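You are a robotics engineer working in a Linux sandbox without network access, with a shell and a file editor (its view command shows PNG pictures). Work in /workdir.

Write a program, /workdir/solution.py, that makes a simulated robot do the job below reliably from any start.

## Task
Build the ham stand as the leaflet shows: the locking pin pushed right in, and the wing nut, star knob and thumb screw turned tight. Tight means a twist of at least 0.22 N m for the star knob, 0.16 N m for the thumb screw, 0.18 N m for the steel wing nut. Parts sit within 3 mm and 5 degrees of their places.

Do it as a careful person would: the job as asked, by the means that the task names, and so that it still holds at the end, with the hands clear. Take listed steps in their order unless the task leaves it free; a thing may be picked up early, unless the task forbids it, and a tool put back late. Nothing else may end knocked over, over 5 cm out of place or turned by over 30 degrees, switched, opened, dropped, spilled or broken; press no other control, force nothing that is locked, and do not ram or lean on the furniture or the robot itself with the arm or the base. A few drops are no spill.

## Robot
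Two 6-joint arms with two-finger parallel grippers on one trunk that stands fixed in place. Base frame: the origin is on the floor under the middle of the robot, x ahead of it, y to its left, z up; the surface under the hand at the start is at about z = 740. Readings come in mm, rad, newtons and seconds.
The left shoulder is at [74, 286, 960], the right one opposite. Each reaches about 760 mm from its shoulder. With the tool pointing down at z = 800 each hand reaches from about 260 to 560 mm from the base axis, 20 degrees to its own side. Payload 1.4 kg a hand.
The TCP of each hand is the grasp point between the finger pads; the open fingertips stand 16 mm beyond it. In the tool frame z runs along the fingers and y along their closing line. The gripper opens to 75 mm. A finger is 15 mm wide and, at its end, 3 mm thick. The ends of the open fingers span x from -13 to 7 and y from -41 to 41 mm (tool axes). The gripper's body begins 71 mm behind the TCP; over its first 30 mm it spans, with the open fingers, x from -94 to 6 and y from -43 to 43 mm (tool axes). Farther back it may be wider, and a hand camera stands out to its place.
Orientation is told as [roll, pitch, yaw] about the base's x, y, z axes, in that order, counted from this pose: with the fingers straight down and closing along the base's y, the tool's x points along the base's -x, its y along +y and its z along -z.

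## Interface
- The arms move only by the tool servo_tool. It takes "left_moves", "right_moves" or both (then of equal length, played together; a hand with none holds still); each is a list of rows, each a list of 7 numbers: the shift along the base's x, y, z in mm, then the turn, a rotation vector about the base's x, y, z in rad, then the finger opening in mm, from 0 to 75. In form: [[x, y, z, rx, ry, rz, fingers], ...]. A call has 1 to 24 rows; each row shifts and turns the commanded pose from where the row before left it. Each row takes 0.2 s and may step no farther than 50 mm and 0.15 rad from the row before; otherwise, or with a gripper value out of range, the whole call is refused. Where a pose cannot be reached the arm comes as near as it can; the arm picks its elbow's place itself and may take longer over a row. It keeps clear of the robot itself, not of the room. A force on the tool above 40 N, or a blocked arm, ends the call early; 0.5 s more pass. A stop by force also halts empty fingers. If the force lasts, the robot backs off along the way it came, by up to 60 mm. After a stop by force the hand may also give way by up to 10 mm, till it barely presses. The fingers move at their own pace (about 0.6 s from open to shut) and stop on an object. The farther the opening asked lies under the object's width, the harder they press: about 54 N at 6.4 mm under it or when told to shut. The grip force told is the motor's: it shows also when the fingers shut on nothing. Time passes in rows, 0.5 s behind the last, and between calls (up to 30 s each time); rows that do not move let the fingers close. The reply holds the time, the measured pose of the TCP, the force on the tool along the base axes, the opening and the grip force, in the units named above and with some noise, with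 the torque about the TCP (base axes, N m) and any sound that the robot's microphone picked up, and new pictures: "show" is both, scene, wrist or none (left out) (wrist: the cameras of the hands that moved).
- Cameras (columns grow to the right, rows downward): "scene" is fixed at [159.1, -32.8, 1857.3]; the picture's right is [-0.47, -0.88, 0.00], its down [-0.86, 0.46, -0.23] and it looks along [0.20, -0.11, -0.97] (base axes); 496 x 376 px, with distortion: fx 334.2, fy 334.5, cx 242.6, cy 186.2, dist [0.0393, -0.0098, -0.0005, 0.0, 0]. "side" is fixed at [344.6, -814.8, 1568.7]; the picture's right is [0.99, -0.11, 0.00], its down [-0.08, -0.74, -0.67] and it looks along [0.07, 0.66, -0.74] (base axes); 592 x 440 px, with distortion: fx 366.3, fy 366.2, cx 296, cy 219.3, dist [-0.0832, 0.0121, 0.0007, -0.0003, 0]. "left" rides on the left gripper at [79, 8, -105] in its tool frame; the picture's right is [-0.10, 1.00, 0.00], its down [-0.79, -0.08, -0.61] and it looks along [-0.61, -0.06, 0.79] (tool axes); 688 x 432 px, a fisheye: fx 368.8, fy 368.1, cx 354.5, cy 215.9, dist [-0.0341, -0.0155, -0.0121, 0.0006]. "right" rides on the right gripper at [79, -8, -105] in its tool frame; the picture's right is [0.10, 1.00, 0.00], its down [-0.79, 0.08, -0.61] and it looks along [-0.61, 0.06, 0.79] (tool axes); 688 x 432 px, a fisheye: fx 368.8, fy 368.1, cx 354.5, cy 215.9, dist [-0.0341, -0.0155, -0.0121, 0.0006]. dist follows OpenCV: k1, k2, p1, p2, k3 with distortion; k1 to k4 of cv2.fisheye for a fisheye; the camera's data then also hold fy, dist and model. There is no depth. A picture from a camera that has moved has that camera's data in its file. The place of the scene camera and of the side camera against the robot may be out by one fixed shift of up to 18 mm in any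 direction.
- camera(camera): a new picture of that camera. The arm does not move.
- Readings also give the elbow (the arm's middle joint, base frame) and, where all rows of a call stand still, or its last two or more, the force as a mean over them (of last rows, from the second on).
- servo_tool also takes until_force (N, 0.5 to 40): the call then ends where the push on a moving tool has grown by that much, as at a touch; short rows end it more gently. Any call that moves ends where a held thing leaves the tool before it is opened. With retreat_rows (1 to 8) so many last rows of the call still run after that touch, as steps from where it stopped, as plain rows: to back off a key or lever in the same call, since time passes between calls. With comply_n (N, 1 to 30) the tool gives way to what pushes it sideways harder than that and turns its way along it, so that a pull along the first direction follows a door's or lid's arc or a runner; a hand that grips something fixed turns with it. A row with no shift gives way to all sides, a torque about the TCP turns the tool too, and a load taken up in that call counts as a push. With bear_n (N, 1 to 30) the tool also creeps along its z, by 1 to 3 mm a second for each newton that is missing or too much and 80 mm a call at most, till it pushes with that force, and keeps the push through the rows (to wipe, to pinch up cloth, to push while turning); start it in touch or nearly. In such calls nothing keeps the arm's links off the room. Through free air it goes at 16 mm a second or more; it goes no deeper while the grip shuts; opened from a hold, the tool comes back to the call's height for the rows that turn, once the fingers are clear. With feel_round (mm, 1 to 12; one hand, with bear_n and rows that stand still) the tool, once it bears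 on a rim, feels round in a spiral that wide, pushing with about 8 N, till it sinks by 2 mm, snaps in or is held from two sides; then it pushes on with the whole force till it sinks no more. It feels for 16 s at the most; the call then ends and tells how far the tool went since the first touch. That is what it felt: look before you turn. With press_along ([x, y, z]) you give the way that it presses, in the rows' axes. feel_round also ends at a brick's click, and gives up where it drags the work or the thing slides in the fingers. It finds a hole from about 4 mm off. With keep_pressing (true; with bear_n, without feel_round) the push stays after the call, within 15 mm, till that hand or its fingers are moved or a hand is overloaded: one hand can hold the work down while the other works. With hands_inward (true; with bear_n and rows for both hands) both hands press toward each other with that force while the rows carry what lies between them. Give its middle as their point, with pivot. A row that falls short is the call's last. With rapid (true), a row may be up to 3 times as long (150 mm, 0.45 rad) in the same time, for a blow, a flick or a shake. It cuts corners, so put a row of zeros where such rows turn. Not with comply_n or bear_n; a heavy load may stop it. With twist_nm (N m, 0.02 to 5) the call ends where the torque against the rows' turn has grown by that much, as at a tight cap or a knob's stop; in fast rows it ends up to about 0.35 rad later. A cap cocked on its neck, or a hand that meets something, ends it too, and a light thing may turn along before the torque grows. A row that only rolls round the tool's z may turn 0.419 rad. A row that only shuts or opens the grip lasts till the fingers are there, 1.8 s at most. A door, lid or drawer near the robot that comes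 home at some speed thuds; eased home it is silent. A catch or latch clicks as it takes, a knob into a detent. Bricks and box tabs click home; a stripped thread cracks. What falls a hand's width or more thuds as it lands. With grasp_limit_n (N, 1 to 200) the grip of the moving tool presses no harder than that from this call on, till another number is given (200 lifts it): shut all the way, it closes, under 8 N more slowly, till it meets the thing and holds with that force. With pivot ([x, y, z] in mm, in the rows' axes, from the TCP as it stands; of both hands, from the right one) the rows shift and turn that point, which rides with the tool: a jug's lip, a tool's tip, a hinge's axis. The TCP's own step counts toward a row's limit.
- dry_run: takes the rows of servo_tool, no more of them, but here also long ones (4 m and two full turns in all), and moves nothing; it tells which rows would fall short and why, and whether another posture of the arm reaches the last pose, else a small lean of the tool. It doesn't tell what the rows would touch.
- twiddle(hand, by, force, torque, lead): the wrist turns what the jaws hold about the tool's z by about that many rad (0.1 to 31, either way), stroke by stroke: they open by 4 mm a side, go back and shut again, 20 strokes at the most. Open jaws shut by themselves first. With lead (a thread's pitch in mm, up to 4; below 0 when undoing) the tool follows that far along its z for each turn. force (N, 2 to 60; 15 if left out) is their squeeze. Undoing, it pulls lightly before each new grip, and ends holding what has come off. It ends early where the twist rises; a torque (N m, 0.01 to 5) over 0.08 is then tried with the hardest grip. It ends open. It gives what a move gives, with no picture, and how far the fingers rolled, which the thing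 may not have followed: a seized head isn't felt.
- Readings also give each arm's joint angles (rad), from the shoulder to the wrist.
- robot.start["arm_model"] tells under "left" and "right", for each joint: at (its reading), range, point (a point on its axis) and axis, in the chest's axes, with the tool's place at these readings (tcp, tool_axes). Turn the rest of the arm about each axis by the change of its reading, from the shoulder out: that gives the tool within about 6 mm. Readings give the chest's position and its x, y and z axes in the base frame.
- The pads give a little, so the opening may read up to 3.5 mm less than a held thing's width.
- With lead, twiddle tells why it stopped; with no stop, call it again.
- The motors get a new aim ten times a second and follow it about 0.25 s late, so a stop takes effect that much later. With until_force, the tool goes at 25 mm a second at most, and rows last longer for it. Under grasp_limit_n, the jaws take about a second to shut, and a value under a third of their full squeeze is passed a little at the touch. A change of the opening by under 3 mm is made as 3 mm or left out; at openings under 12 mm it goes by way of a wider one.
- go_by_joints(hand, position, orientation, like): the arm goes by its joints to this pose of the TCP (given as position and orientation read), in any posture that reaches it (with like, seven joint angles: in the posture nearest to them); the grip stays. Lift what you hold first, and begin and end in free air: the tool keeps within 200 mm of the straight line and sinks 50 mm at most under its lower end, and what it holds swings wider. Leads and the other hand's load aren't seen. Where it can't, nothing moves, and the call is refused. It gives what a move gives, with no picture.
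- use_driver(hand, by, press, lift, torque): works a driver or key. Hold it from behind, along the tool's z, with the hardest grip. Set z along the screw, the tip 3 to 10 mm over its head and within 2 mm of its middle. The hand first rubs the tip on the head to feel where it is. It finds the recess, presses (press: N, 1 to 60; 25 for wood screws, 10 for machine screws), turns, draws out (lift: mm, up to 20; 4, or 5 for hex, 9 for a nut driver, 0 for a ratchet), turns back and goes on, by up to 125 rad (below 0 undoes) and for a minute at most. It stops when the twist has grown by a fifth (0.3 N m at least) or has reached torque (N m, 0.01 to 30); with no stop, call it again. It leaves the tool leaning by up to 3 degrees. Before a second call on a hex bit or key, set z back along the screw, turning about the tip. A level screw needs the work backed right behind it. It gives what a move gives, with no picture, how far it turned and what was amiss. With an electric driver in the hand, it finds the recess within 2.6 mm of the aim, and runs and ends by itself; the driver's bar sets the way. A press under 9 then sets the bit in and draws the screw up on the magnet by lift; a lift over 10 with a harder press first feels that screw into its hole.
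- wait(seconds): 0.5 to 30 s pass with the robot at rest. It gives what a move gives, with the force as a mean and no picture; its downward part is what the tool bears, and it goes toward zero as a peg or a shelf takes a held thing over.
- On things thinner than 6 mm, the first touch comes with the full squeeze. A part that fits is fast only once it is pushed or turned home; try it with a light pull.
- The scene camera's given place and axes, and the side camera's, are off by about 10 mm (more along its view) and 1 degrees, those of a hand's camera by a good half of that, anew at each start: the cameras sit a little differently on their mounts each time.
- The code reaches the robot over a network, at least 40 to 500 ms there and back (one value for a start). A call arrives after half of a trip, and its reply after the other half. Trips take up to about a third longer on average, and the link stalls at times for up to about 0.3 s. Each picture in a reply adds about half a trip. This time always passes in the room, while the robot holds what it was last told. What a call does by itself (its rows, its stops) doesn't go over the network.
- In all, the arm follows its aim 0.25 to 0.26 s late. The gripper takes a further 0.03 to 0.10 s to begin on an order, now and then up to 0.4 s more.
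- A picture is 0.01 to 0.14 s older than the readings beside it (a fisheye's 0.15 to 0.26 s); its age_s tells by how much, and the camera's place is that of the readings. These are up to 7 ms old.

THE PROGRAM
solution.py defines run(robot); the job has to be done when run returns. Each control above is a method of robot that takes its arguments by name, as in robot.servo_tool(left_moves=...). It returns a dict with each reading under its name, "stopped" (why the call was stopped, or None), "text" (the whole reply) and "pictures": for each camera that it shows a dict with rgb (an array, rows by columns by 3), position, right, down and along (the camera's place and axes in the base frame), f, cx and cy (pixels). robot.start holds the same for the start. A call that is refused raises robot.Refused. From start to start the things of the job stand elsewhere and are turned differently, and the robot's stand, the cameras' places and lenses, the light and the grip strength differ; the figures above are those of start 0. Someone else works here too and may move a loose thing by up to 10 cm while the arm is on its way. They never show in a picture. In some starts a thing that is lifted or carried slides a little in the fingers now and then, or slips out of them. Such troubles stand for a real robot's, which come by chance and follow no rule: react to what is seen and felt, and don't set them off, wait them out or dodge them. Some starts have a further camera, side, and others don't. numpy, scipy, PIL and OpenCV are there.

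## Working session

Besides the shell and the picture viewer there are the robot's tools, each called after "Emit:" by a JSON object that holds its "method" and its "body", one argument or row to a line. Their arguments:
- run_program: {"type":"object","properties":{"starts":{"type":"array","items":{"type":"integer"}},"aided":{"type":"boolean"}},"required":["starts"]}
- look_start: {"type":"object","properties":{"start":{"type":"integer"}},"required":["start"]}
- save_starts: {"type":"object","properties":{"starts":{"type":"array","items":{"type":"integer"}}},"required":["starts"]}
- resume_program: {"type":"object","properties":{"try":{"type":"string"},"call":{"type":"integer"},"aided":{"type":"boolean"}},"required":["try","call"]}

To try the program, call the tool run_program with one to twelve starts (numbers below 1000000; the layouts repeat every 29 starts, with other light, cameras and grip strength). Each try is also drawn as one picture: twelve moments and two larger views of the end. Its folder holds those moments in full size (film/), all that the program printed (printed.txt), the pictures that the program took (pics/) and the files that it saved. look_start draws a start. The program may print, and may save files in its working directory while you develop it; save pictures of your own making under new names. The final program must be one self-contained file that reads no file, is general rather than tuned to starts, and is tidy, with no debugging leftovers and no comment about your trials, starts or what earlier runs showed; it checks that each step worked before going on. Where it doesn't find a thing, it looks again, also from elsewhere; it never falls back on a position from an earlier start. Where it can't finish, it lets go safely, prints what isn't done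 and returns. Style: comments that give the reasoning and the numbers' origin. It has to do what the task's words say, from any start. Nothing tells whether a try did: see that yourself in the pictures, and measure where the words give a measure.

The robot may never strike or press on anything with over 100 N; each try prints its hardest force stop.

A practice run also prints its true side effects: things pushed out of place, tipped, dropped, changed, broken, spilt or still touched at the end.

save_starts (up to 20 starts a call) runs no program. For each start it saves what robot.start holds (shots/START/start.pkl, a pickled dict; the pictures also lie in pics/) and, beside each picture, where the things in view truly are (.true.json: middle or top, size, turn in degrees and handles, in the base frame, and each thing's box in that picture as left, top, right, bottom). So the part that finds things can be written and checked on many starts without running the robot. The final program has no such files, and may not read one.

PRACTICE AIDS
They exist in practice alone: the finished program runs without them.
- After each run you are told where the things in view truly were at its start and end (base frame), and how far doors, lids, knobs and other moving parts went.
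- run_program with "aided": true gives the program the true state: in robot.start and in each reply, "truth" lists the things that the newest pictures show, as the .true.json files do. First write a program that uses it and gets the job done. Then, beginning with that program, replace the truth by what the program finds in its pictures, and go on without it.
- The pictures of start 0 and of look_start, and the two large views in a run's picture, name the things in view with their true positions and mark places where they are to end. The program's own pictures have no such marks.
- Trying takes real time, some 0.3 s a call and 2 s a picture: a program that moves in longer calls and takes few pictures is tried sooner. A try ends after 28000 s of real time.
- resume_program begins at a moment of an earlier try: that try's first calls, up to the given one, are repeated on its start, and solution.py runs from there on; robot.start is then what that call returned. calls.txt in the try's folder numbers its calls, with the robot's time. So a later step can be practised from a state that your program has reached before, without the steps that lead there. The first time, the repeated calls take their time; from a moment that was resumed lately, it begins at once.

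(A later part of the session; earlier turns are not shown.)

```bash
cd /workdir; cat src/a_geometry.py src/b_parts.py
```

```text
import contextlib
import functools
import itertools

import cv2
import numpy as np
from numpy.lib.stride_tricks import sliding_window_view
from scipy.linalg import block_diag
from scipy.ndimage import maximum_filter
from scipy.spatial import ConvexHull
from scipy.spatial.distance import cdist
from scipy.spatial.transform import Rotation


class Trouble(Exception):
    """A step did not work."""


# ------------------------------------------------------------------ geometry
# Lengths are in mm, angles in rad. A pose is a 4 x 4 matrix; a twist is a
# shift followed by a rotation vector.

DEG = np.pi / 180
X, Y, Z = np.eye(3)


def rot(vector):
    """Rotation matrix of a rotation vector."""
    return cv2.Rodrigues(np.asarray(vector, float))[0]


def rotvec(matrix):
    return Rotation.from_matrix(matrix[:3, :3]).as_rotvec()


def pose(place=(0, 0, 0), turn=None):
    out = np.eye(4)
    out[:3, 3] = place
    if turn is not None:
        out[:3, :3] = turn if np.ndim(turn) == 2 else rot(turn)
    return out


def yawed(angle, place=(0, 0, 0)):
    return pose(place, angle * Z)


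def inv(a):
    return np.linalg.inv(a)


def apply(a, points):
    """Moves points by a pose, or by each of a stack of poses."""
    shift = a[..., :3, 3] if a.ndim == 2 else a[..., None, :3, 3]
    return np.asarray(points, float) @ np.swapaxes(a[..., :3, :3], -1, -2) + shift


def from_twist(twist):
    return pose(twist[:3], twist[3:])


def to_twist(a):
    return np.r_[a[:3, 3], rotvec(a)]


def adjoint(a):
    """Carries a small twist from the frame a into the frame that a is given in."""
    out = np.kron(np.eye(2), a[:3, :3])
    out[:3, 3:] = np.cross(a[:3, 3], a[:3, :3].T).T
    return out


def shifted(a, shift):
    """The pose moved along the base's axes."""
    return pose(shift) @ a


def turned(a, point, vector):
    """The pose turned about a point, both given in the base frame."""
    return pose(point, vector) @ pose(-np.asarray(point, float)) @ a


def between(a, b, share):
    """Straight line for the place, even turn for the axes."""
    turn = rot(share * rotvec(b[:3, :3] @ a[:3, :3].T))
    return pose(a[:3, 3] + share * (b[:3, 3] - a[:3, 3]), turn @ a[:3, :3])


def apart(a, b):
    """Distance and angle between two poses."""
    return norm(a[:3, 3] - b[:3, 3]), norm(rotvec(a[:3, :3].T @ b[:3, :3]))


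def norm(vector):
    return float(np.linalg.norm(vector))


def unit(vector):
    return vector / (np.linalg.norm(vector, axis=-1, keepdims=True) + 1e-12)


def wrap(angle, period=2 * np.pi):
    return (angle + period / 2) % period - period / 2


def heading(vector):
    return float(np.arctan2(vector[1], vector[0]))


class Solid:
    """A convex body, the hull of some points, less convex holes.

    A smooth one shows only its silhouette.
    """

    def __init__(self, points, holes=(), smooth=False):
        self.points, self.holes, self.smooth = np.asarray(points, float), holes, smooth
        hull = ConvexHull(self.points)
        first = np.unique(hull.equations.round(4) + 0.0, axis=0, return_index=True)[1]
        self.planes = hull.equations[first]
        self.edges = []
        for i, (corners, neighbours) in enumerate(zip(hull.simplices, hull.neighbors)):
            for k, j in enumerate(neighbours):
                n1, n2 = hull.equations[i, :3], hull.equations[j, :3]
                if i < j and n1 @ n2 < 0.9999:
                    self.edges.append((*np.delete(corners, k), n1, n2))

    def span(self, eye, rays, grow):
        """Where the rays eye + t * ray enter and leave the hull."""
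        height = self.planes[:, :3] @ eye + self.planes[:, 3] - grow
        rate = rays @ self.planes[:, :3].T + 1e-12
        t = -height / rate
        return (np.where(rate < 0, t, 0).max(axis=1).clip(0),
                np.where(rate > 0, t, 1).min(axis=1).clip(max=1))

    def hides(self, eye, rays, grow):
        enter, leave = self.span(eye, rays, grow)
        hit = enter < leave
        for hole in self.holes:
            index = np.flatnonzero(hit)
            a, b = hole.span(eye, rays[index], 0.1)
            hit[index[(a <= enter[index]) & (b >= leave[index])]] = False
        return hit

    def distance(self, points):
        """A lower bound of the distance to the hull; negative inside."""
        return (points @ self.planes[:, :3].T + self.planes[:, 3]).max(axis=-1)

    def gap(self, points):
        """The same, but a point in a hole is outside."""
        return np.max([self.distance(points)] + [-hole.distance(points) for hole in self.holes], axis=0)


class Model:
    """Solids in one frame, with points spread along their edges."""

    def __init__(self, solids, step=2.0):
        self.solids = solids
        rows = []
        for solid in solids:
            for body in (solid, *solid.holes):
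                for i, j, n1, n2 in body.edges:
                    a, b = body.points[i], body.points[j]
                    crease = n1 @ n2 < np.cos(35 * DEG) and not solid.smooth
                    if crease or body is solid:
                        count = max(1, round(norm(b - a) / step))
                        for share in (np.arange(count) + 0.5) / count:
                            rows.append([*(a + share * (b - a)), *unit(b - a), *n1, *n2,
                                         crease, body is not solid, norm(b - a) / count])
        rows = np.array(rows).reshape(-1, 15)
        self.points, self.tangents, self.n1, self.n2 = np.split(rows[:, :12], 4, axis=1)
        self.crease, self.of_hole, self.length = rows[:, 12] > 0, rows[:, 13] > 0, rows[:, 14]
        # Where two solids meet flush, one face of the edge is buried and no edge shows.
        def buried(direction):
            return self.distance(self.points + 0.2 * direction) < 0
        across = unit(self.n1 - self.n2)
        self.seam = (buried(across) | buried(-across)) & ~buried(self.n1 + self.n2) & ~self.of_hole
        corners = np.vstack([solid.points for solid in solids])
        self.corners = corners[ConvexHull(corners).vertices]
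        self.middle = (corners.min(axis=0) + corners.max(axis=0)) / 2
        self.radius = np.linalg.norm(corners - self.middle, axis=1).max()

    def hides(self, eye, points, grow=-0.15):
        hidden = np.zeros(len(points), bool)
        rays = points - eye
        # Only rays that pass through the bounding sphere can be blocked.
        t = (rays @ (self.middle - eye) / (rays ** 2).sum(axis=1)).clip(0, 1)
        near = np.linalg.norm(eye + t[:, None] * rays - self.middle, axis=1) < self.radius + 3
        for solid in self.solids:
            index = np.flatnonzero(near & ~hidden)
            if len(index):
                hidden[index] = solid.hides(eye, rays[index], grow)
        return hidden

    def outline(self, eye):
        """Indices of the edge points that show as an edge from the eye."""
        sight = eye - self.points
        front1, front2 = (self.n1 * sight).sum(axis=1) > 0, (self.n2 * sight).sum(axis=1) > 0
        index = np.flatnonzero((self.of_hole | (front1 != front2) | (self.crease & front1)) & ~self.seam)
        return index[~self.hides(eye, self.points[index])]

    def distance(self, points):
        return np.min([solid.distance(points) for solid in self.solids], axis=0)

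    def gap(self, points):
        return np.min([solid.gap(points) for solid in self.solids], axis=0)


class Group:
    """Models that move as one, each given with its pose."""

    def __init__(self, parts):
        self.parts = parts
        self.points = np.vstack([apply(where, model.points) for model, where in parts])
        self.tangents = np.vstack([model.tangents @ where[:3, :3].T for model, where in parts])
        self.length = np.concatenate([model.length for model, _ in parts])

    def outline(self, eye):
        shown, first = [], 0
        for model, where in self.parts:
            index = first + model.outline(apply(inv(where), eye))
            for other, back in ((other, inv(there)) for other, there in self.parts if other is not model):
                index = index[~other.hides(apply(back, eye), apply(back, self.points[index]), -0.3)]
            shown.append(index)
            first += len(model.points)
        return np.concatenate(shown)


def box(x, y, z):
    return np.array(list(itertools.product(x, y, z)), float)


def rounded(corners, radius):
    """Points of a box, given by its corners, with rounded edges."""
    ways = unit(box((0, 1), (0, 1), (0, 1))[1:])
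    return np.vstack([corner + np.sign(corner - corners.mean(axis=0)) * radius * (ways - 1) for corner in corners])


def both(half):
    return -half, half


def lathe(profile, centre=(0, 0), sides=24):
    """Points of a round body along z, from (radius, z) pairs."""
    angles = np.arange(sides) * 2 * np.pi / sides
    return np.array([[centre[0] + r * np.cos(a), centre[1] + r * np.sin(a), z]
                     for r, z in profile for a in angles])


def along_x(points):
    """Lays a body that was built along z along x."""
    return points[:, [2, 0, 1]]


def along_y(points):
    """Lays a body that was built along z along y."""
    return points[:, [0, 2, 1]]


def plate(outline, y):
    """A flat piece from its (x, z) outline and its span in y."""
    return np.array([[x, side, z] for x, z in outline for side in y], float)


# ------------------------------------------------------------------ the parts
# All sizes were measured on close pictures of the parts, to about 0.3 mm.

TABLE = 740.0
HALF_TURN = yawed(np.pi)
UPRIGHT = np.eye(4)


class Kind:
    """What is known of a part before it is seen.

    rests: the ways it can lie on the table, the last shaky of them too shaky to put it down so;
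    perches: the ways it stands in the holder.
    same: turns that leave it as it is; alike: turns that change it little.
    pinches: (middle, closing line, width) of the places to take it by.
    """

    def __init__(self, name, colour, solids, step, rests=(UPRIGHT,), shaky=0, perches=(),
                 same=(), alike=(), pinches=()):
        self.name, self.colour, self.model = name, colour, Model(solids, step)
        self.same, self.alike, self.pinches = [np.eye(4), *same], [np.eye(4), *alike], pinches
        self.rests = [shifted(rest, Z * (TABLE - apply(rest, self.model.corners)[:, 2].min())) for rest in rests]
        self.stands = [rest @ turn for rest in self.rests[:len(rests) - shaky] for turn in self.same
                       if abs(apply(rest @ turn, self.model.corners)[:, 2].min() - TABLE) < 0.1]
        self.perches = [pose(Z * (TABLE + height)) for height in perches]
        cells = np.unique((self.model.points / 5).round(), axis=0, return_index=True)[1]
        self.skin, self.small = self.model.points[cells], bool(self.model.radius < 60)
        # Points all over its surface, a fifteenth of its radius apart.
        step = self.model.radius / 15
        grid = self.model.middle + step * box(*[range(-15, 16)] * 3)
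        self.cloud = grid[abs(self.model.gap(grid) + 0.25 * step) < 0.6 * step]


def lying(axis, degrees=90):
    return pose(turn=axis * degrees * DEG)


def mirrored(outline):
    return [(-x, z) for x, z in outline]


def bore(radius, z, centre=(0, 0)):
    return lathe([(radius, z[0]), (radius, z[1])], centre, 16)


def make_board():
    """Origin on the table under its middle, x toward the socket."""
    tray = Solid(box((-25, 95.3), both(46.1), (23.8, 24)))  # only its rim shows
    cross = [Solid(along_y(bore(4.6, (15.3 * side, 34.8 * side), (150, 44.5)))) for side in (-1, 1)]
    mortise = Solid(box((134.7, 165.3), both(15.3), (24, 64)))
    return Kind("board", "wood", [
        Solid(box(both(200), both(80), (6, 24)), [tray]),
        Solid(box((115.2, 184.8), both(34.8), (24, 64)), [mortise, *cross]),
        Solid(lathe([(4, 24), (4, 32), (3, 33)], (-150, 0), 16)),
        Solid(lathe([(3.2, 24), (3.2, 40.5), (1.7, 42)], (-68, 0), 16)),
    ], 3.0, rests=[], perches=[0], alike=[HALF_TURN])


def make_rest():
    """Origin under the peg hole, x along the tail."""
    solids = [Solid(box((-30, 100), both(20), (0, 3)), [Solid(bore(4.1, (0, 3))), Solid(bore(3.2, (0, 3), (82, 0)))])]
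    wing = np.array([(-30, 20, 15), (22.2, 20, 15), (-22, 58.2, 48.2), (14, 58.2, 48.2)])
    for side in (-1, 1):
        solids.append(Solid(box((-30, 51.5), (17 * side, 20 * side), (3, 15.8))))
        solids.append(Solid(np.vstack([wing, wing + (0, -2.1, 2.1)]) * (1, side, 1)))
        solids.append(Solid(lathe([(2.3, 3), (2.3, 17), (0.3, 23)], (18 * side, 0), 10), smooth=True))
    pinches = [((x, 0, 9), Y, 40) for x in (34, 44)]
    pinches += [((-2, 44 * side, 37.3), unit(np.array([0, -33.2 * side, 38.2])), 3) for side in (-1, 1)]
    return Kind("spiked rest", "steel", solids, 2.0, pinches=pinches)


def make_nut():
    """Origin under the hub, wings along x."""
    wing = [(5, 1.3), (11.3, 4), (18, 12.3), (17.2, 18.8), (13.7, 21), (10.3, 20.3), (5, 9.7)]
    return Kind("wing nut", "steel", [
        Solid(lathe([(6.8, 0), (6.6, 10)], sides=20), [Solid(bore(3, (0, 10)))]),
        Solid(plate(wing, both(1.7))), Solid(plate(mirrored(wing), both(1.7))),
    ], 1.0, rests=[lying(X), UPRIGHT], same=[HALF_TURN],
        pinches=[((0, 0, 15), X, 36), ((-13, 0, 15), Y, 3.4), ((13, 0, 15), Y, 3.4)])


def make_upright():
    """Origin under its foot, the cross hole along y."""
    return Kind("upright", "wood", [
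        Solid(np.vstack([box(both(13), both(13), (0,)), box(both(15), both(15), (4, 150))]),
              [Solid(along_y(bore(4.5, both(15), (0, 20.3))))]),
        Solid(np.vstack([box(both(9), both(9), (150, 165.5)), box(both(7), both(7), (169,))])),
        Solid(lathe([(3.5, 169), (3.5, 184), (2.5, 185)], sides=16)),
    ], 2.0, rests=[UPRIGHT, lying(X), lying(Y)], same=[HALF_TURN], alike=[yawed(90 * DEG)],
        pinches=[((0, 0, z), axis, 30) for z in (135, 100, 65) for axis in (X, Y)])


def make_pin():
    """Origin where the shaft leaves the head, the shaft along y."""
    return Kind("locking pin", "wood", [
        Solid(rounded(box(both(10.6), (-25.7, 0), both(10.6)), 2.5), smooth=True),
        Solid(along_y(lathe([(3.7, 0), (3.7, 58.8), (2.2, 60.3)], sides=16)), smooth=True),
    ], 1.5, same=[lying(Y, angle) for angle in (90, 180, 270)],
        pinches=[((0, y, 0), axis, 21.6) for axis in (X, Z) for y in (-13, -19)]
        + [((0, y, 0), rot(roll * DEG * Y) @ X, 7.6) for y in (10, 20) for roll in (-36, -24, 0, 24, 36)])


def make_arm():
    """Origin under the big hole, the small one toward -x."""
    holes = [Solid(box(both(9.1), both(9.1), (0, 20))), Solid(box((-86.1, -73.9), both(6.1), (0, 20)))]
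    return Kind("wooden arm", "wood", [Solid(box((-105, 25), both(20), (0, 20)), holes)], 2.0,
                same=[pose((0, 0, 20), np.pi * X)], alike=[yawed(np.pi, (-80, 0, 0))],
                pinches=[((x, 0, 10), Y, 40) for x in (-20, -45, -90)] + [((x, 0, 10), Z, 20) for x in (-40, -95)])


def make_knob():
    """Origin under the hub. Its lobes are rounded, so only their silhouette counts; the pads hold it best by two lobes' tips."""
    lobe = np.array([[r * np.cos(a * DEG), side * r * np.sin(a * DEG), 0]
                     for r, a in ((20.3, 4), (19.3, 12), (16.7, 32)) for side in (-1, 1)] + [[-3, 0, 0]])
    lobe = np.vstack([lobe + 9.5 * Z, lobe + 19.8 * Z, 0.75 * lobe + 23 * Z])
    turns = [yawed(angle * DEG) for angle in range(0, 360, 60)]
    solids = [Solid(lathe([(14.3, 0), (14.3, 9.5)]), smooth=True)]
    solids += [Solid(apply(turn, lobe), smooth=True) for turn in turns]
    return Kind("star knob", "dark", solids, 1.5, same=turns[1:], alike=[yawed(30 * DEG)],
                pinches=[((0, 0, 14), turn[:3, 0], 37.6) for turn in turns[:3]])


def make_ring():
    """Origin on top of the square peg, the ring's axis along x."""
    def hoop(radius):
        return along_x(lathe([(radius, -11), (radius, 11)], (0, 42), 48))
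    band = [((0, 33.7 * np.sin(a), 42 + 33.7 * np.cos(a)), X, 22) for a in np.array([0, 50, -50, 90, -90]) * DEG]
    return Kind("hoof ring", "steel", [
        Solid(hoop(35.5), [Solid(hoop(32))]),
        Solid(box(both(11), both(9.4), (74, 86)), [Solid(bore(3.8, (76, 86)))]),
        Solid(box(both(11), both(11), (0, 8.3))),
        Solid(np.vstack([box(both(6), both(6), (-14.5, 0)), box(both(4), both(4), (-18,))])),
    ], 2.0, rests=[lying(Y)], perches=[45], same=[HALF_TURN], pinches=[*band, ((0, 0, 81), Y, 18.8)])


def make_screw():
    """Origin at the tip, the paddle along x."""
    paddle = [(8.4, 44), (17, 52), (17, 60.7), (15.5, 63.3), (12, 65)]
    return Kind("thumb screw", "steel", [
        Solid(lathe([(2.9, 0), (3.65, 1), (3.65, 38)], sides=16)),
        Solid(lathe([(8.1, 38), (8.1, 44)], sides=20)),
        Solid(plate(paddle + mirrored(paddle), both(2.2))),
    ], 1.2, rests=[lying(X), UPRIGHT], shaky=1, perches=[7], same=[HALF_TURN],
        pinches=[((0, 0, 56), X, 34), ((0, 0, 56), Y, 4.4), ((0, 0, 29), X, 7.3), ((0, 0, 18), X, 7.3)])


def make_holder():
    holes = [Solid(box((-81, -49), both(16), (5, 45))), Solid(bore(4.4, (7, 45), (70, 0)))]
    return Kind("holder", "wood", [Solid(box(both(95), both(40), (0, 45)), holes)], 3.0, alike=[HALF_TURN])


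def make_leaflet():
    """Origin under the middle of its lower edge; it leans back along y. Made 12 mm too big, as it is only kept clear of."""
    foot, top = box(both(222), (-12, 205), (0, 8)), box(both(222), (180, 205), (275,))
    return Kind("leaflet", "steel", [Solid(np.vstack([foot, top]))], 8.0)


BOARD, REST, NUT, POST, PIN = make_board(), make_rest(), make_nut(), make_upright(), make_pin()
ARM, KNOB, RING, SCREW = make_arm(), make_knob(), make_ring(), make_screw()
HOLDER, LEAFLET = make_holder(), make_leaflet()

# ------------------------------------------------------------------ the hand
# A finger, measured on its silhouette: at each z of the tool its back edge
# and its thickness. Its front edge is straight, at x = 7, and its inner face
# draws back by 3 mm from tip to root.

FINGER_Z = np.array([16, 4.4, -10.2, -52.2])
FINGER_BACK = np.array([-3.4, -16.7, -29, -63.6])
FINGER_THICK = np.array([2.5, 4.4, 6.4, 21.5])


def finger_faces(z):
    """y of the inner and the outer face of a shut finger."""
    inner = 3.07 * (16 - z) / 70 - 0.15
    return inner, inner + np.interp(-z, -FINGER_Z, FINGER_THICK)


@functools.lru_cache(maxsize=None)
def fingers(opening):
    solids = []
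    for side in (-1, 1):
        levels = [box((back, 6.9), side * (opening / 2 + np.array(finger_faces(z))), (z,))
                  for z, back in zip(FINGER_Z, FINGER_BACK)]
        solids += [Solid(np.vstack(levels[:3]), smooth=True), Solid(np.vstack(levels[2:]), smooth=True)]
    return Model(solids)


PALM = Model([Solid(box((-94, 9), both(66), (-100, -50)))], 50)


@functools.lru_cache(maxsize=None)
def hand_body(opening):
    """The hand as an obstacle to the other one: fingers, their roots, palm and motors, camera."""
    return Model([*fingers(opening).solids, Solid(box((-97, 9), both(max(opening / 2 + 26, 46)), (-100, -48))),
                  Solid(lathe([(34, -100), (34, -200)], (-44, 0), 8)), Solid(box((-15, 103), both(25), (-130, -96)))], 50)


@functools.lru_cache(maxsize=None)
def hand_balls(opening):
    """Balls (x, y, z, radius) that cover the hand, finest at the fingertips."""
    balls = []
    for z in (16, 12, 8, 3, -3, -10, -20, -30, -41):
        back = np.interp(-z, -FINGER_Z, FINGER_BACK)
        for x in np.linspace(back, 7, int((7 - back) / (5 if z > -12 else 12)) + 2):
            balls += [(x, side * (opening / 2 + y), z, 0) for y in finger_faces(z) for side in (-1, 1)]
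    balls += [(x, side * (opening / 2 + y), -57, 8)                    # the fingers' roots
              for x in np.linspace(-87, 0, 7) for y in (10, 17) for side in (-1, 1)]
    balls += [(x, y, -80, 17) for x in (-78, -55, -33, -10) for y in (-28, 0, 28)]
    balls += [(-44, 0, z, 32) for z in (-115, -145)]                   # the motors
    balls += [(x, 0, -121, 7) for x in (0, 20, 40, 60)]                # the camera's rod
    balls += [(86, y, -113, 17) for y in (-8, 8)]                      # the camera
    balls = np.array(balls)
    # The hand's turn is less sure than its place, so the balls grow toward the wrist.
    balls[:, 3] += 0.03 * (16 - balls[:, 2])
    return balls
```

```bash
cd /workdir; cat src/c_vision.py src/d_belief.py
```

```text
# ------------------------------------------------------------------ pictures

class View:
    """A hand camera's picture with its fisheye lens. The camera's frame is right, down, along."""

    def __init__(self, picture):
        self.rgb = np.asarray(picture["rgb"])
        self.size = np.array(self.rgb.shape[1::-1])
        self.focal = np.array([picture["f"], picture["fy"]])
        self.centre = np.array([picture["cx"], picture["cy"]])
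        self.dist = np.asarray(picture["dist"], float)
        axes = np.column_stack([picture[name] for name in ("right", "down", "along")])
        self.told = pose(picture["position"], Rotation.from_matrix(axes).as_matrix())
        # In logarithms a shadow shifts the first channel only, and a colour
        # cast adds a constant; the 12 keeps the grain of dark parts small.
        r, g, b = np.moveaxis(np.log(self.rgb.astype(np.float32) + 12), 2, 0)
        self.channels = cv2.GaussianBlur(np.dstack([(r + g + b) / 3, r - g, g - b]), (0, 0), 0.6)

    def project(self, points):
        x, y, z = np.moveaxis(points, -1, 0)
        k, radius = self.dist, np.hypot(x, y) + 1e-9
        angle = np.arctan2(radius, z)
        a2 = np.minimum(angle, 1.15) ** 2
        scale = angle * (1 + a2 * (k[0] + a2 * (k[1] + a2 * (k[2] + a2 * k[3])))) / radius
        return np.stack([x * scale, y * scale], axis=-1) * self.focal + self.centre

    def inside(self, pixels, margin=4):
        # The lens's circle ends about 355 px from the middle.
        return (((pixels > margin) & (pixels < self.size - 1 - margin)).all(axis=-1)
                & (np.linalg.norm(pixels - self.centre, axis=-1) < 345))


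def sample(image, pixels):
    pixels = pixels.astype(np.float32)
    return cv2.remap(image, pixels[..., 0], pixels[..., 1], cv2.INTER_LINEAR,
                     borderMode=cv2.BORDER_REPLICATE)


class Edges:
    """A model's visible edges in one view, and the picture's contrast across them."""

    STEP = 0.5  # px between samples across an edge

    def __init__(self, view, model, seen, others, reach):
        eye = inv(seen)[:3, 3]
        index = model.outline(eye)
        points = apply(seen, model.points[index])
        keep = view.inside(view.project(points))
        for other, other_seen, grow in others:
            back = inv(other_seen)
            keep[keep] = ~other.hides(back[:3, 3], apply(back, points[keep]), grow)
        self.index, points = index[keep], points[keep]
        self.view, self.points = view, model.points[self.index]
        self.pixels = view.project(points)
        along = view.project(points + 0.1 * model.tangents[self.index] @ seen[:3, :3].T) - self.pixels
        # A point stands for as many pixels of edge as it covers, up to the
        # 5 px over which its contrast is averaged.
        self.weight = np.minimum(10 * np.linalg.norm(along, axis=1) * model.length[self.index], 5) / 5
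        along = unit(along)
        self.normals = along @ [[0, 1], [-1, 0]]
        self.offsets = np.arange(-reach - 2, reach + 2.1, self.STEP)
        self.contrast = np.zeros((len(points), len(self.offsets)), np.float32)
        if len(points):
            line = self.pixels[:, None] + self.offsets[:, None] * self.normals[:, None]
            colour = sum(sample(view.channels, line + s * along[:, None]) for s in (-2, -1, 0, 1, 2)) / 5
            step = (colour[:, 4:] - colour[:, :-4]) * np.float32([1, 2.5, 1.5])
            self.contrast[:, 2:-2] = np.linalg.norm(step, axis=2)

    def shift(self, seen):
        """How far each point moves across its edge when the model is seen at this pose."""
        return ((self.view.project(apply(seen, self.points)) - self.pixels) * self.normals).sum(axis=1)


def peaks(contrast, offsets):
    """Offsets and strengths (0 to 1) of the contrast's maxima along each line."""
    a, b, c = contrast[:, :-2], contrast[:, 1:-1], contrast[:, 2:]
    top = (b > a) & (b >= c)
    place = offsets[1:-1] + Edges.STEP * 0.5 * (a - c) / np.minimum(a - 2 * b + c, -1e-6) * top
    # Grain and wood figure give steps of about 0.05; true edges mostly over 0.15.
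    return place, np.where(top, b ** 2 / (b ** 2 + 0.12 ** 2), 0)


def search(slopes, place, strength, weight, mean, reach, rng):
    """The state, in units of its prior, that lays the most points on edges."""
    grid = np.arange(-reach, reach + 0.1, 0.5)
    hits = np.zeros((len(place), len(grid)), np.float32)
    rows, columns = np.nonzero(strength)
    cells = np.round((place[rows, columns] + reach) * 2).astype(int).clip(0, len(grid) - 1)
    hits[rows, cells] = strength[rows, columns]
    hits[:, [0, -1]] = 0
    some = rng.permutation(len(place))[:250]
    hits, slopes, weight = hits[some], slopes[some], weight[some] * len(place) / len(some)
    states, spread = mean[None], 1.0
    for width in np.geomspace(max(reach / 8, 1), 0.8, 5):
        field = hits
        for k in range(1, int(4 * width) + 1):
            near = cv2.dilate(hits, np.ones((1, 2 * k + 1), np.uint8))
            field = np.maximum(field, near * np.float32(np.exp(-0.5 * (k / 2 / width) ** 2)))
        steps = rng.standard_normal((800, len(mean))) * spread
        if len(states) > 1:
            # Stay within a few widths in the picture, but roam where the picture says little.
            values, axes = np.linalg.eigh(slopes.T @ slopes / len(slopes))
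            steps = steps * np.minimum(1, 1.2 * width / spread / np.sqrt(values.clip(1e-9))) @ axes.T
        states = np.vstack([states, states[rng.integers(len(states), size=len(steps))] + steps])
        cells = (np.float32(2 * states) @ np.float32(slopes.T) + (2 * reach + 0.5)).clip(0, len(grid) - 1).astype(np.int32)
        score = field.ravel()[cells + np.arange(len(slopes), dtype=np.int32) * len(grid)] @ weight - 1.0 * ((states - mean) ** 2).sum(axis=1)
        states, spread = states[np.argsort(-score)[:25]], spread * 0.7
    return states[0]


class Fit:
    """Fits a model's pose in one view to the edges, starting from a guess.

    prior is the covariance of the guess, as a twist in the model's frame;
    others lists what may hide the model, as (model, pose in the camera, margin).
    """

    def __init__(self, view, model, guess, prior, others):
        root = np.linalg.cholesky(prior)
        state, rng = np.zeros(6), np.random.default_rng(0)
        self.twist, self.covariance, self.seen = np.zeros(6), prior, guess
        self.count = self.score = self.support = self.evidence = self.surprise = 0.0
        # The search reaches three times as far as the guess is unsure.
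        edges = Edges(view, model, guess, others, 0)
        if edges.weight.sum() < 3:
            return
        spread = 10 * np.percentile(np.linalg.norm([edges.shift(guess @ from_twist(0.1 * axis)) for axis in root.T], axis=0), 75)
        reaches = [reach for reach in (min(round(3 * spread), 45), 10) if 6 < reach <= 3 * spread + 1]
        for stage, reach in enumerate(reaches + [5, 4]):
            edges = Edges(view, model, guess @ from_twist(root @ state), others, reach)
            if edges.weight.sum() < 3:
                return
            slopes = np.column_stack([100 * edges.shift(guess @ from_twist(root @ (state + 0.01 * axis)))
                                      for axis in np.eye(6)])
            place, strength = peaks(edges.contrast, edges.offsets)
            step = np.zeros(6)
            if stage < max(len(reaches), 1) and spread > 1:
                step = search(slopes, place, strength, edges.weight, -state, reach, rng)
            for width in (1.5, 1.2, 1.0, 0.8, 0.7, 0.6, 0.6, 0.6):
                miss = place - (slopes @ step)[:, None]
                chance = strength * np.exp(-0.5 * (miss / width) ** 2)
                total = chance.sum(axis=1)
                miss = (chance * miss).sum(axis=1) / (total + 1e-9)
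                # Neighbouring points share their errors, so each counts as 1 px of noise.
                trust = edges.weight * total ** 2 / (total + 0.1) / np.maximum(total, 0.5)
                information = slopes.T @ (slopes * trust[:, None]) + np.eye(6)
                step = step + np.linalg.solve(information, slopes.T @ (trust * miss) - state - step)
            state = state + step
        self.twist, self.covariance = root @ state, root @ np.linalg.inv(information) @ root.T
        self.seen, self.surprise = guess @ from_twist(self.twist), float(state @ state)
        self.count, self.score = float(edges.weight.sum()), float(edges.weight @ chance.max(axis=1))
        self.support = self.score / self.count
        # A wrong pose still finds edges under about a third of its points.
        self.evidence = self.score - 0.35 * self.count - 0.5 * self.surprise


# ------------------------------------------------------------------ what is believed
# The arms' errors, the cameras' mounts and the poses of all things share one
# Kalman filter, so that a picture of one thing also corrects the rest.

class Belief:
    def __init__(self):
        self.covariance, self.members = np.zeros((0, 0)), []

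    def join(self, member, sigma):
        start = len(self.covariance)
        self.covariance = block_diag(self.covariance, np.diag(np.square(sigma)))
        self.members.append(member)
        return slice(start, len(self.covariance))

    def predict(self, slopes):
        return slopes @ self.covariance @ slopes.T

    def learn(self, slopes, prior, mean, covariance):
        """A quantity that depends on the state went from (0, prior) to (mean, covariance)."""
        gain = np.linalg.solve(prior, slopes @ self.covariance).T
        self.covariance -= gain @ (prior - covariance) @ gain.T
        self.covariance = (self.covariance + self.covariance.T) / 2
        for member in self.members:
            member.correct((gain @ mean)[member.slot])

    def fade(self, slot, keep, noise):
        """Scales some errors by keep and adds noise (a covariance) to them."""
        self.covariance[slot] *= np.reshape(keep, (-1, 1))
        self.covariance[:, slot] *= keep
        self.covariance[slot, slot] += noise


class Frame:
    """An uncertain pose, given in its parent's frame (None: the base frame)."""

    def __init__(self, belief, parent, local, sigma):
        self.belief, self.parent, self.local = belief, parent, local
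        self.slot = belief.join(self, sigma)

    @property
    def pose(self):
        return self.parent.pose @ self.local if self.parent else self.local

    def slopes(self):
        """How the state's errors move this frame, as a twist in its own axes."""
        out = np.zeros((6, len(self.belief.covariance)))
        out[:, self.slot] = np.eye(6)
        return out + adjoint(inv(self.local)) @ self.parent.slopes() if self.parent else out

    def slopes_in(self, other):
        return self.slopes() - adjoint(inv(self.pose) @ other.pose) @ other.slopes()

    def correct(self, step):
        self.local = self.local @ from_twist(step)

    def blur(self, sigma, about=None, keep=1.0):
        """Makes the pose less sure, by a spread that is given in the frame about."""
        root = np.diag(sigma) if about is None else adjoint(inv(self.pose) @ about) * sigma
        self.belief.fade(self.slot, keep, root @ root.T)

    def put(self, parent, where, sigma, about=None):
        """Forgets the old pose; where is given in the base frame."""
        self.parent, self.local = parent, inv(parent.pose) @ where if parent else where
        self.blur(sigma, about, keep=0.0)


class Thing(Frame):
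    def __init__(self, table, kind):
        super().__init__(table.belief, table, np.eye(4), np.ones(6))
        self.table, self.kind, self.model = table, kind, kind.model
        self.lost, self.unseen = True, 0

    @property
    def middle(self):
        return apply(self.pose, self.model.middle)

    @property
    def doubt(self):
        """By how many mm it may be off on its parent."""
        lever = np.diag([1, 1, 1] + [self.model.radius] * 3) @ adjoint(pose(-self.model.middle))
        return np.sqrt(np.trace(lever @ self.belief.covariance[self.slot, self.slot] @ lever.T))

    def nudge(self, scale=1.0):
        """Allows for what may befall it: to slide and swing between the pads, to slide on the table, to rock on its host."""
        size, middle = self.model.radius, pose(self.middle)
        if self.parent is self.table:
            shift = 3 + size / 50
            self.blur(scale * np.array([shift, shift, 0.5, 0.5 / size, 0.5 / size, shift / size]), middle)
        elif isinstance(self.parent, Thing):
            self.blur(scale * np.array([1, 1, 1, 0.03, 0.03, max(0.03, 2 / size)]))
        else:
            self.blur(scale * np.array([4, 0.15, 4, 0.02, 0.2, 0.02]), self.parent.pose @ pose(8 * Z))

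    def jolt(self):
        """It was pushed at: it may have rocked in its play, and so may all that it stands on."""
        if isinstance(self.parent, Thing):
            self.blur([0.05, 0.05, 0.05, 0.005, 0.005, 0.004])
            self.parent.jolt()
        else:
            self.nudge(0.08)

    def lose(self):
        """It has fallen; till it is found it is taken to lie under where it was."""
        rest = (self.kind.rests + self.kind.perches)[0]
        self.lay(shifted(rest, (self.middle - apply(rest, self.model.middle)) * (1, 1, 0)), 30, 0.5)
        self.lost = True

    def lay(self, where, shift, turn):
        """It lies on the table, so its height is known; a small thing may lie askew, a big one can't."""
        tilt, self.lost = min(40 / self.model.radius ** 2, 0.06), False
        self.put(self.table, where, [shift, shift, 0.5, tilt, tilt, turn], pose(apply(where, self.model.middle)))
```

```bash
cd /workdir; cat src/e_arm.py
```

```text
# ------------------------------------------------------------------ the arms
# Link lengths and joint ranges are those of robot.start["arm_model"]. The
# third of the seven joint readings never moves and is left out.

LOWER = np.array([-2.583, -1.535, 0.035, -1.535, 0.035, -2.059])
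UPPER = np.array([3.019, 2.059, 3.054, 1.535, 3.106, 2.059])
TOOL_DOWN = np.diag([-1.0, 1.0, -1.0])
UPPER_ARM, FOREARM, FOREARM_BEND = 264.0, np.hypot(245, 60), np.arctan2(60, 245)
WRIST_DROP, WRIST_IN_TOOL = 74.0, np.array([-44, 0, -166.3])
OPEN = 75.0


def about_axis(axis, angle):
    return Rotation.from_rotvec(np.reshape(angle, (-1, 1)) * axis).as_matrix().reshape(*np.shape(angle), 3, 3)


def forward(side, joints):
    """Tool poses, and the shoulder, elbow, two wrist points and wrist motor, for any stack of joint angles."""
    q1, q2, q3, q4, q5, q6 = np.moveaxis(joints, -1, 0)
    yaw, fore, hand = -side * q1, q2 + q3 - np.pi / 2 - FOREARM_BEND, q2 + q3 + q4 - np.pi
    out = np.cumsum([20 + 0 * q1, UPPER_ARM * np.sin(q2), FOREARM * np.cos(fore),
                     -WRIST_DROP * np.sin(hand), 72 * np.cos(hand)], axis=0)
    up = np.cumsum([960 + 0 * q1, UPPER_ARM * np.cos(q2), -FOREARM * np.sin(fore),
                    -WRIST_DROP * np.cos(hand), -72 * np.sin(hand)], axis=0)
    points = np.moveaxis(np.stack([60 + out * np.cos(yaw), 300 * side + out * np.sin(yaw), up], axis=-1), 0, -2)
    tools = np.zeros((*np.shape(q1), 4, 4))
    tools[..., :3, :3] = (about_axis(Z, yaw) @ about_axis(Y, hand) @ about_axis(X, side * (q5 - np.pi / 2))
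                          @ about_axis(Z, side * q6) @ TOOL_DOWN)
    tools[..., :3, 3] = points[..., 3, :] - tools[..., :3, :3] @ WRIST_IN_TOOL
    tools[..., 3, 3] = 1
    return tools, points


def inverse(side, tools):
    """Joint angles for any stack of tool poses, and their room to the nearest limit (below 0: out of reach)."""
    wrist = tools[..., :3, 3] + tools[..., :3, :3] @ WRIST_IN_TOOL - (60, 300 * side, 960)
    yaw = np.arctan2(wrist[..., 1], wrist[..., 0])
    cos, sin = np.cos(yaw)[..., None], np.sin(yaw)[..., None]
    x, y, z = np.moveaxis(tools[..., :3, :3] @ TOOL_DOWN, -2, 0)
    x, y = cos * x + sin * y, cos * y - sin * x
    hand = np.arctan2(x[..., 2], z[..., 2])
    out = np.hypot(wrist[..., 0], wrist[..., 1]) - 20 + WRIST_DROP * np.sin(hand)
    up = wrist[..., 2] + WRIST_DROP * np.cos(hand)
    fold = (out ** 2 + up ** 2 - UPPER_ARM ** 2 - FOREARM ** 2) / (2 * UPPER_ARM * FOREARM)
    elbow = np.arccos(fold.clip(-1, 1))
    q2 = np.arctan2(out, up) - np.arctan2(FOREARM * np.sin(elbow), UPPER_ARM + FOREARM * np.cos(elbow))
    q3 = elbow + FOREARM_BEND
    joints = np.stack([-side * yaw, q2, q3, wrap(hand + np.pi - q2 - q3),
                       np.pi / 2 - side * np.arcsin(y[..., 2].clip(-1, 1)),
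                       side * np.arctan2(y[..., 0], y[..., 1])], axis=-1)
    # A nearly straight elbow, a wrist folded by 80 degrees and a wrist over the shoulder count as limits too.
    return joints, np.min([np.minimum(joints - LOWER, UPPER - joints).min(axis=-1), 2 * (0.95 - fold),
                           1.4 - abs(joints[..., 4] - np.pi / 2), wrist[..., 0] / 200 - 0.1], axis=0)


def jacobian(side, joints):
    """The tool's twist in its own axes for a turn of each joint."""
    tools = forward(side, joints + np.vstack([np.zeros(6), 1e-5 * np.eye(6)]))[0]
    change = inv(tools[0]) @ tools[1:] / 1e-5
    return np.vstack([change[:, :3, 3].T, change[:, 2, 1], change[:, 0, 2], change[:, 1, 0]])


def gravity(side, joints):
    """Torque of the arm's weight on each joint in N m, from rough link masses."""
    tools, points = forward(side, joints + np.vstack([np.zeros(6), 1e-5 * np.eye(6)]))
    energy = points[..., 2] @ [0, 1.25, 0.7, 0.6, 0] + 0.7 * apply(tools, [(-40, 0, -90)])[:, 0, 2]
    return -9.81e-3 * (energy[1:] - energy[0]) / 1e-5


def tool_pose(place, yaw=0.0, pitch=0.0):
    """The fingers point down, then lean forward by pitch; then all turns about the vertical."""
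    return pose(place, rot(yaw * Z) @ rot(-pitch * Y) @ TOOL_DOWN)


class Friction:
    """How far each motor trails its command: an offset from load and drift, and friction either way.

    A small Kalman filter per joint learns the offset and the friction's scale.
    """

    # From slow test moves, in rad: the lag at no load and per N m, and its scatter from move to move.
    IDLE = np.array([6.5, 4, 4, 11, 11, 11]) / 1000
    PER_LOAD = np.array([0, 2.3, 2.8, 6, 12, 0]) / 1000
    SCATTER = np.array([2, 1.8, 2.8, 3.3, 2.2, 2]) / 1000

    def __init__(self, side):
        self.side = side
        self.state, self.doubt = np.tile([0.0, 1.0], (6, 1)), np.tile(np.diag([0.005, 0.2]) ** 2, (6, 1, 1))

    def slopes(self, motors, way):
        return np.column_stack([np.ones(6), way * (self.IDLE + self.PER_LOAD * abs(gravity(self.side, motors)))])

    def lag(self, motors, way=np.zeros(6)):
        """How far the command must lead motors that go this way (-1, 1; 0 leaves them at ease)."""
        return (self.slopes(motors, way) * self.state).sum(axis=1)

    def blur(self, amount):
        self.doubt += (self.SCATTER[:, None, None] * np.diag([1, 0]) + np.diag([0, 0.005])) ** 2 * amount

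    def learn(self, motors, way, lag):
        slopes = self.slopes(motors, way)
        spread = np.einsum("jab,jb->ja", self.doubt, slopes)
        gain = spread * (abs(way) / ((slopes * spread).sum(axis=1) + self.SCATTER ** 2))[:, None]
        self.state += gain * (lag - self.lag(motors, way)).clip(-0.03, 0.03)[:, None]
        self.doubt -= gain[:, :, None] * spread[:, None]


class Arm:
    """One arm, steered by the true angles of its links.

    A link stands off its motor by a zero error, by the gear's play and by
    sag; these are learnt from pictures. A motor stands off its command by
    friction; that is learnt from the readings.
    """

    # Half the play in rad, from slow test moves.
    PLAY = np.array([3.1, 1.5, 0.5, 2.2, 5.2, 8.5]) / 1000
    # N m per rad, from pressing on the table.
    STIFFNESS = np.array([80, 80, 80, 10, 10, 10])
    # What the model leaves unexplained; it changes as a joint moves.
    WOBBLE = np.array([1.5, 1.5, 2, 3, 4, 4]) / 1000

    def __init__(self, robot, belief, name):
        self.robot, self.belief, self.name = robot, belief, name
        self.side = side = 1 if name == "left" else -1
        self.errors = np.concatenate([np.zeros(6), self.PLAY, np.zeros(12)])
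        self.slot = belief.join(self, np.concatenate([
            [0.03] * 6, 0.4 * self.PLAY + 0.0005, [1e-6, 0.001, 0.002, 0.01, 0.01, 1e-6], self.WOBBLE]))
        # The camera's place as told; its true mount is off by some mm, most along its view.
        along = unit(np.array([-0.6094, -0.0599 * side, 0.7906]))
        down = unit(np.cross(along, [-0.0978 * side, 0.9952, 0]))
        self.told_mount = pose((79, 7.85 * side, -104.85), np.column_stack([np.cross(down, along), down, along]))
        self.camera = Frame(belief, self, self.told_mount, [3.5, 3.5, 7, 0.008, 0.008, 0.008])
        self.slack = np.zeros(6)        # where each link is within its play, -1 to 1
        self.friction = Friction(side)
        self.held, self.grip, self.order = None, None, OPEN
        self.motors = self.read_motors(robot.start)
        self.read(robot.start)
        self.anchor()

    # -- where it is

    def read_motors(self, reply):
        axes = Rotation.from_euler("xyz", reply[self.name + "_orientation"]).as_matrix() @ TOOL_DOWN
        by_pose = inverse(self.side, pose(reply[self.name + "_position"], axes))[0]
        # Both kinds of reading carry some 0.5 mrad of noise.
        return (by_pose + np.delete(reply[self.name + "_joint angles"], 2)) / 2

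    def read(self, reply):
        self.opening = reply[self.name + "_opening"]
        self.force, self.torque = np.array(reply[self.name + "_ft_force"]), np.array(reply[self.name + "_torque"])
        self.track(self.read_motors(reply))

    def track(self, motors):
        """Takes up a move of the motors: the play first, then the links follow."""
        step, self.motors = motors - self.motors, motors
        self.slack = (self.slack - step / self.errors[6:12].clip(0.0005)).clip(-1, 1)
        keep = np.exp(-abs(step) / 0.4 - np.minimum(abs(step) / 0.03, 0.2))
        self.shake(keep, np.sqrt(1 - keep ** 2))

    def shake(self, keep=0, spread=1):
        """Keeps a share of the wobble and adds some that is new."""
        self.belief.fade(slice(self.slot.stop - 6, self.slot.stop), keep, np.diag((spread * self.WOBBLE) ** 2))
        self.errors[-6:] *= keep

    def features(self, motors, slack):
        return np.hstack([np.eye(6), np.diag(slack), np.diag(gravity(self.side, motors)), np.eye(6)])

    @property
    def joints(self):
        return self.motors + self.features(self.motors, self.slack) @ self.errors

    @property
    def pose(self):
        return forward(self.side, self.joints)[0]

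    @property
    def load(self):
        return self.held and (self.held.kind, self.held.local)

    def slopes(self):
        out = np.zeros((6, len(self.belief.covariance)))
        out[:, self.slot] = jacobian(self.side, self.joints) @ self.features(self.motors, self.slack)
        return out

    def correct(self, step):
        self.errors += step

    def solve(self, tools):
        """Link angles for tool poses, and the room that they leave the motors."""
        joints, room = inverse(self.side, tools)
        motors = joints - self.errors[:6]
        return joints, np.minimum(room, np.minimum(motors - LOWER, UPPER - motors).min(axis=-1))

    # -- moving it

    def anchor(self):
        """Rows only add to the command, which is unknown at the start and after a stop. A move by joints sets it outright."""
        self.command, tool = self.motors, forward(self.side, self.motors)[0]
        angles = Rotation.from_matrix(tool[:3, :3] @ TOOL_DOWN).as_euler("xyz")
        try:
            self.read(self.robot.go_by_joints(hand=self.name, position=tool[:3, 3].tolist(), orientation=angles.tolist(),
                                              like=np.insert(self.motors, 2, 0).tolist()))
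        except self.robot.Refused:
            note('anchor refused')
            self.friction.blur(50)

    def send(self, commands, opening=None, **options):
        """Plays motor commands, a row each unless the step is too long. Returns why it stopped, if it did."""
        self.order = self.order if opening is None else opening
        steps = [self.command]
        for command in commands:
            command = command.clip(LOWER + 0.003, UPPER - 0.003)
            distance, angle = apart(*forward(self.side, np.array([steps[-1], command]))[0])
            count = int(max(distance / 42, angle / 0.125, abs(command - steps[-1]).max() / 0.125)) + 1
            steps += list(np.linspace(steps[-1], command, count + 1)[1:])
        for first in range(0, len(steps) - 1, 24):
            part = np.array(steps[first:first + 25])
            tools = forward(self.side, part)[0]
            rows = [[*(b[:3, 3] - a[:3, 3]), *rotvec(b[:3, :3] @ a[:3, :3].T), self.order]
                    for a, b in zip(tools, tools[1:])]
            reply = self.robot.servo_tool(**{self.name + "_moves": np.array(rows).tolist()}, **options)
            stopped = reply["stopped"] or next((name for name in reply if "out of reach" in name), None)
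            if not stopped:
                for command in part[1:-1]:  # the way the motors took decides where the play lies
                    low, high = (command - self.friction.lag(command, way) for way in (1, -1))
                    if ((self.motors < low - 0.02) | (self.motors > high + 0.02)).any():
                        self.track(self.motors.clip(low - 0.02, high + 0.02))
            self.read(reply)
            self.command, self.reply = part[-1], reply
            if stopped:
                self.read(self.robot.wait(seconds=0.5))
                self.anchor()
            self.feel()
            if stopped:
                return stopped
        return None

    def feel(self):
        """The fingers tell whether what they held is still there."""
        thing = self.held
        if thing and not self.grip.holds(min(self.opening, self.grip.width)):
            if self.opening < 0.5:
                self.held = None
                thing.lose()
                raise Trouble(f"the {thing.kind.name} has slipped out of the hand")
            self.grip = Grasp(self.grip.tool, self.opening, self.grip.depth, self.grip.opening - self.opening)
            raise Trouble(f"the {thing.kind.name} has shifted in the hand")

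    def commands(self, path):
        """Motor commands that take the links through these angles, and the way each motor goes last."""
        out, way, here = [], np.zeros(6), self.joints
        motors, slack = self.motors, self.slack
        for joints in path:
            moving = abs(joints - here) > 0.0003
            turn = np.where(moving, np.sign(joints - here), way)
            slack = np.where(moving, -turn, slack)
            if (turn != way).any() and not out:  # take up the friction first, so that all joints start together
                out.append(motors + self.friction.lag(motors, turn))
            way, here = turn, np.where(moving, joints, here)
            motors = np.where(moving, joints - self.features(motors, slack) @ self.errors, motors)
            motors = np.where(moving, joints - self.features(motors, slack) @ self.errors, motors)
            out.append(motors + self.friction.lag(motors, way))
        return out, way, motors

    def levers(self, point):
        """How a point of the tool moves, along the base's axes, for a turn of each joint."""
        return self.pose[:3, :3] @ (adjoint(pose(-np.asarray(point, float))) @ jacobian(self.side, self.joints))[:3]

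    def strain(self, force, point=(0, 0, 16)):
        """How far the command must lead the motors for a point of the tool to press with a force."""
        return force @ self.levers(point) / 1000 / self.STIFFNESS

    def follow(self, path, opening=None, free=True, lead=0.0, **options):
        """Moves along link angles. In free air the lag that remains is friction, and is learnt."""
        if not len(path):
            return "out of reach"
        start = self.motors
        commands, way, _ = self.commands(path)
        commands = [command + lead for command in commands]
        stopped = self.send(commands + commands[-1:], opening, **options)
        self.friction.blur(0.15 + 8 * norm(self.motors - start))
        if free and not stopped:
            crept = np.sign(self.motors - start) * (abs(self.motors - start) > 0.004)
            self.friction.learn(self.motors, np.where(way == 0, crept, way), self.command - self.motors)
        return stopped

    def relax(self, opening=None, rows=1, **options):
        """Sets the command where the motors are, so that they neither press nor creep."""
        return self.send([self.motors + self.friction.lag(self.motors)] * rows, opening, **options)

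    def clasp(self, opening, **options):
        """Works the fingers with the arm at rest."""
        self.send([self.command] * 2, opening, **options)

    def through(self, tools):
        """Link angles through some tool poses, as far as these are in reach."""
        joints, room = self.solve(np.array(tools))
        return joints[np.minimum.accumulate(room > min(-0.01, self.solve(self.pose)[1] - 0.01))]

    def line(self, goal, step=8.0):
        """Link angles along the straight line to a tool pose."""
        start = self.pose
        distance, angle = apart(start, goal)
        count = int(max(distance / step, angle * 150 / step)) + 1
        return self.through([between(start, goal, k / count) for k in range(1, count + 1)])

    def settle(self, goal, within=0.7, point=(0, 0, 0), loose=None):
        """Brings a point of the tool within so many mm of its place at a pose near by; along loose it may miss thrice that.

        Each joint that moves stops a little at random, so only as few of them move as it takes.
        """
        weights = np.diag([1, 1, 1, 35, 35, 35.0])
        if loose is not None:
            loose = goal[:3, :3].T @ loose
            weights[:3, :3] -= 2 / 3 * np.outer(loose, loose)
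        weights = weights @ adjoint(pose(-np.asarray(point, float)))
        subsets = np.array(list(itertools.product((0, 1), repeat=6))[1:])
        for _ in range(8):
            miss = weights @ to_twist(inv(self.pose) @ goal)
            if norm(miss) < within:
                break
            slopes = weights @ jacobian(self.side, self.joints)
            steps = np.linalg.pinv(slopes * subsets[:, None]) @ miss
            scatter = (slopes ** 2).sum(axis=0) * Friction.SCATTER ** 2
            left = ((steps @ slopes.T - miss) ** 2).sum(axis=1) + subsets @ scatter
            path = np.linspace(self.joints, self.joints + steps[left.argmin()], int(norm(miss) / 8) + 2)[1:]
            if left.min() > 0.75 * miss @ miss or self.follow(path):
                break

    def wiggle(self, goal, way, radius, point):
        """Goes slowly to a pose while a point of the tool circles about the way, so that what meets a rim slips into its hole.

        Shoulder and elbow take no part in the circles: going to and fro under their load, they would sink.
        """
        start, shares = self.pose, np.linspace(0, 1, 23)[1:]
        radii = radius * np.minimum(1, np.minimum(4 * shares, 8 * (1 - shares)))
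        circles = about_axis(way, 18 * shares + np.random.uniform(0, 2 * np.pi)) @ unit(np.cross(way, (1, 2, 3))) * radii[:, None]
        slopes = (np.eye(3) - np.outer(way, way)) @ self.levers(point) * (0.5, 0, 0, 1, 1, 1)
        turns = circles @ np.linalg.solve(slopes @ slopes.T + 30 ** 2 * np.eye(3), slopes) * (0.5, 0, 0, 1, 1, 1)
        path = self.through([between(start, goal, share) for share in shares])
        self.follow(path + turns[:len(path)], free=False)

    def look(self):
        self.relax(rows=2, show="wrist")  # the picture is up to 0.26 s older than the readings
        return View(self.reply["pictures"][self.name])
```

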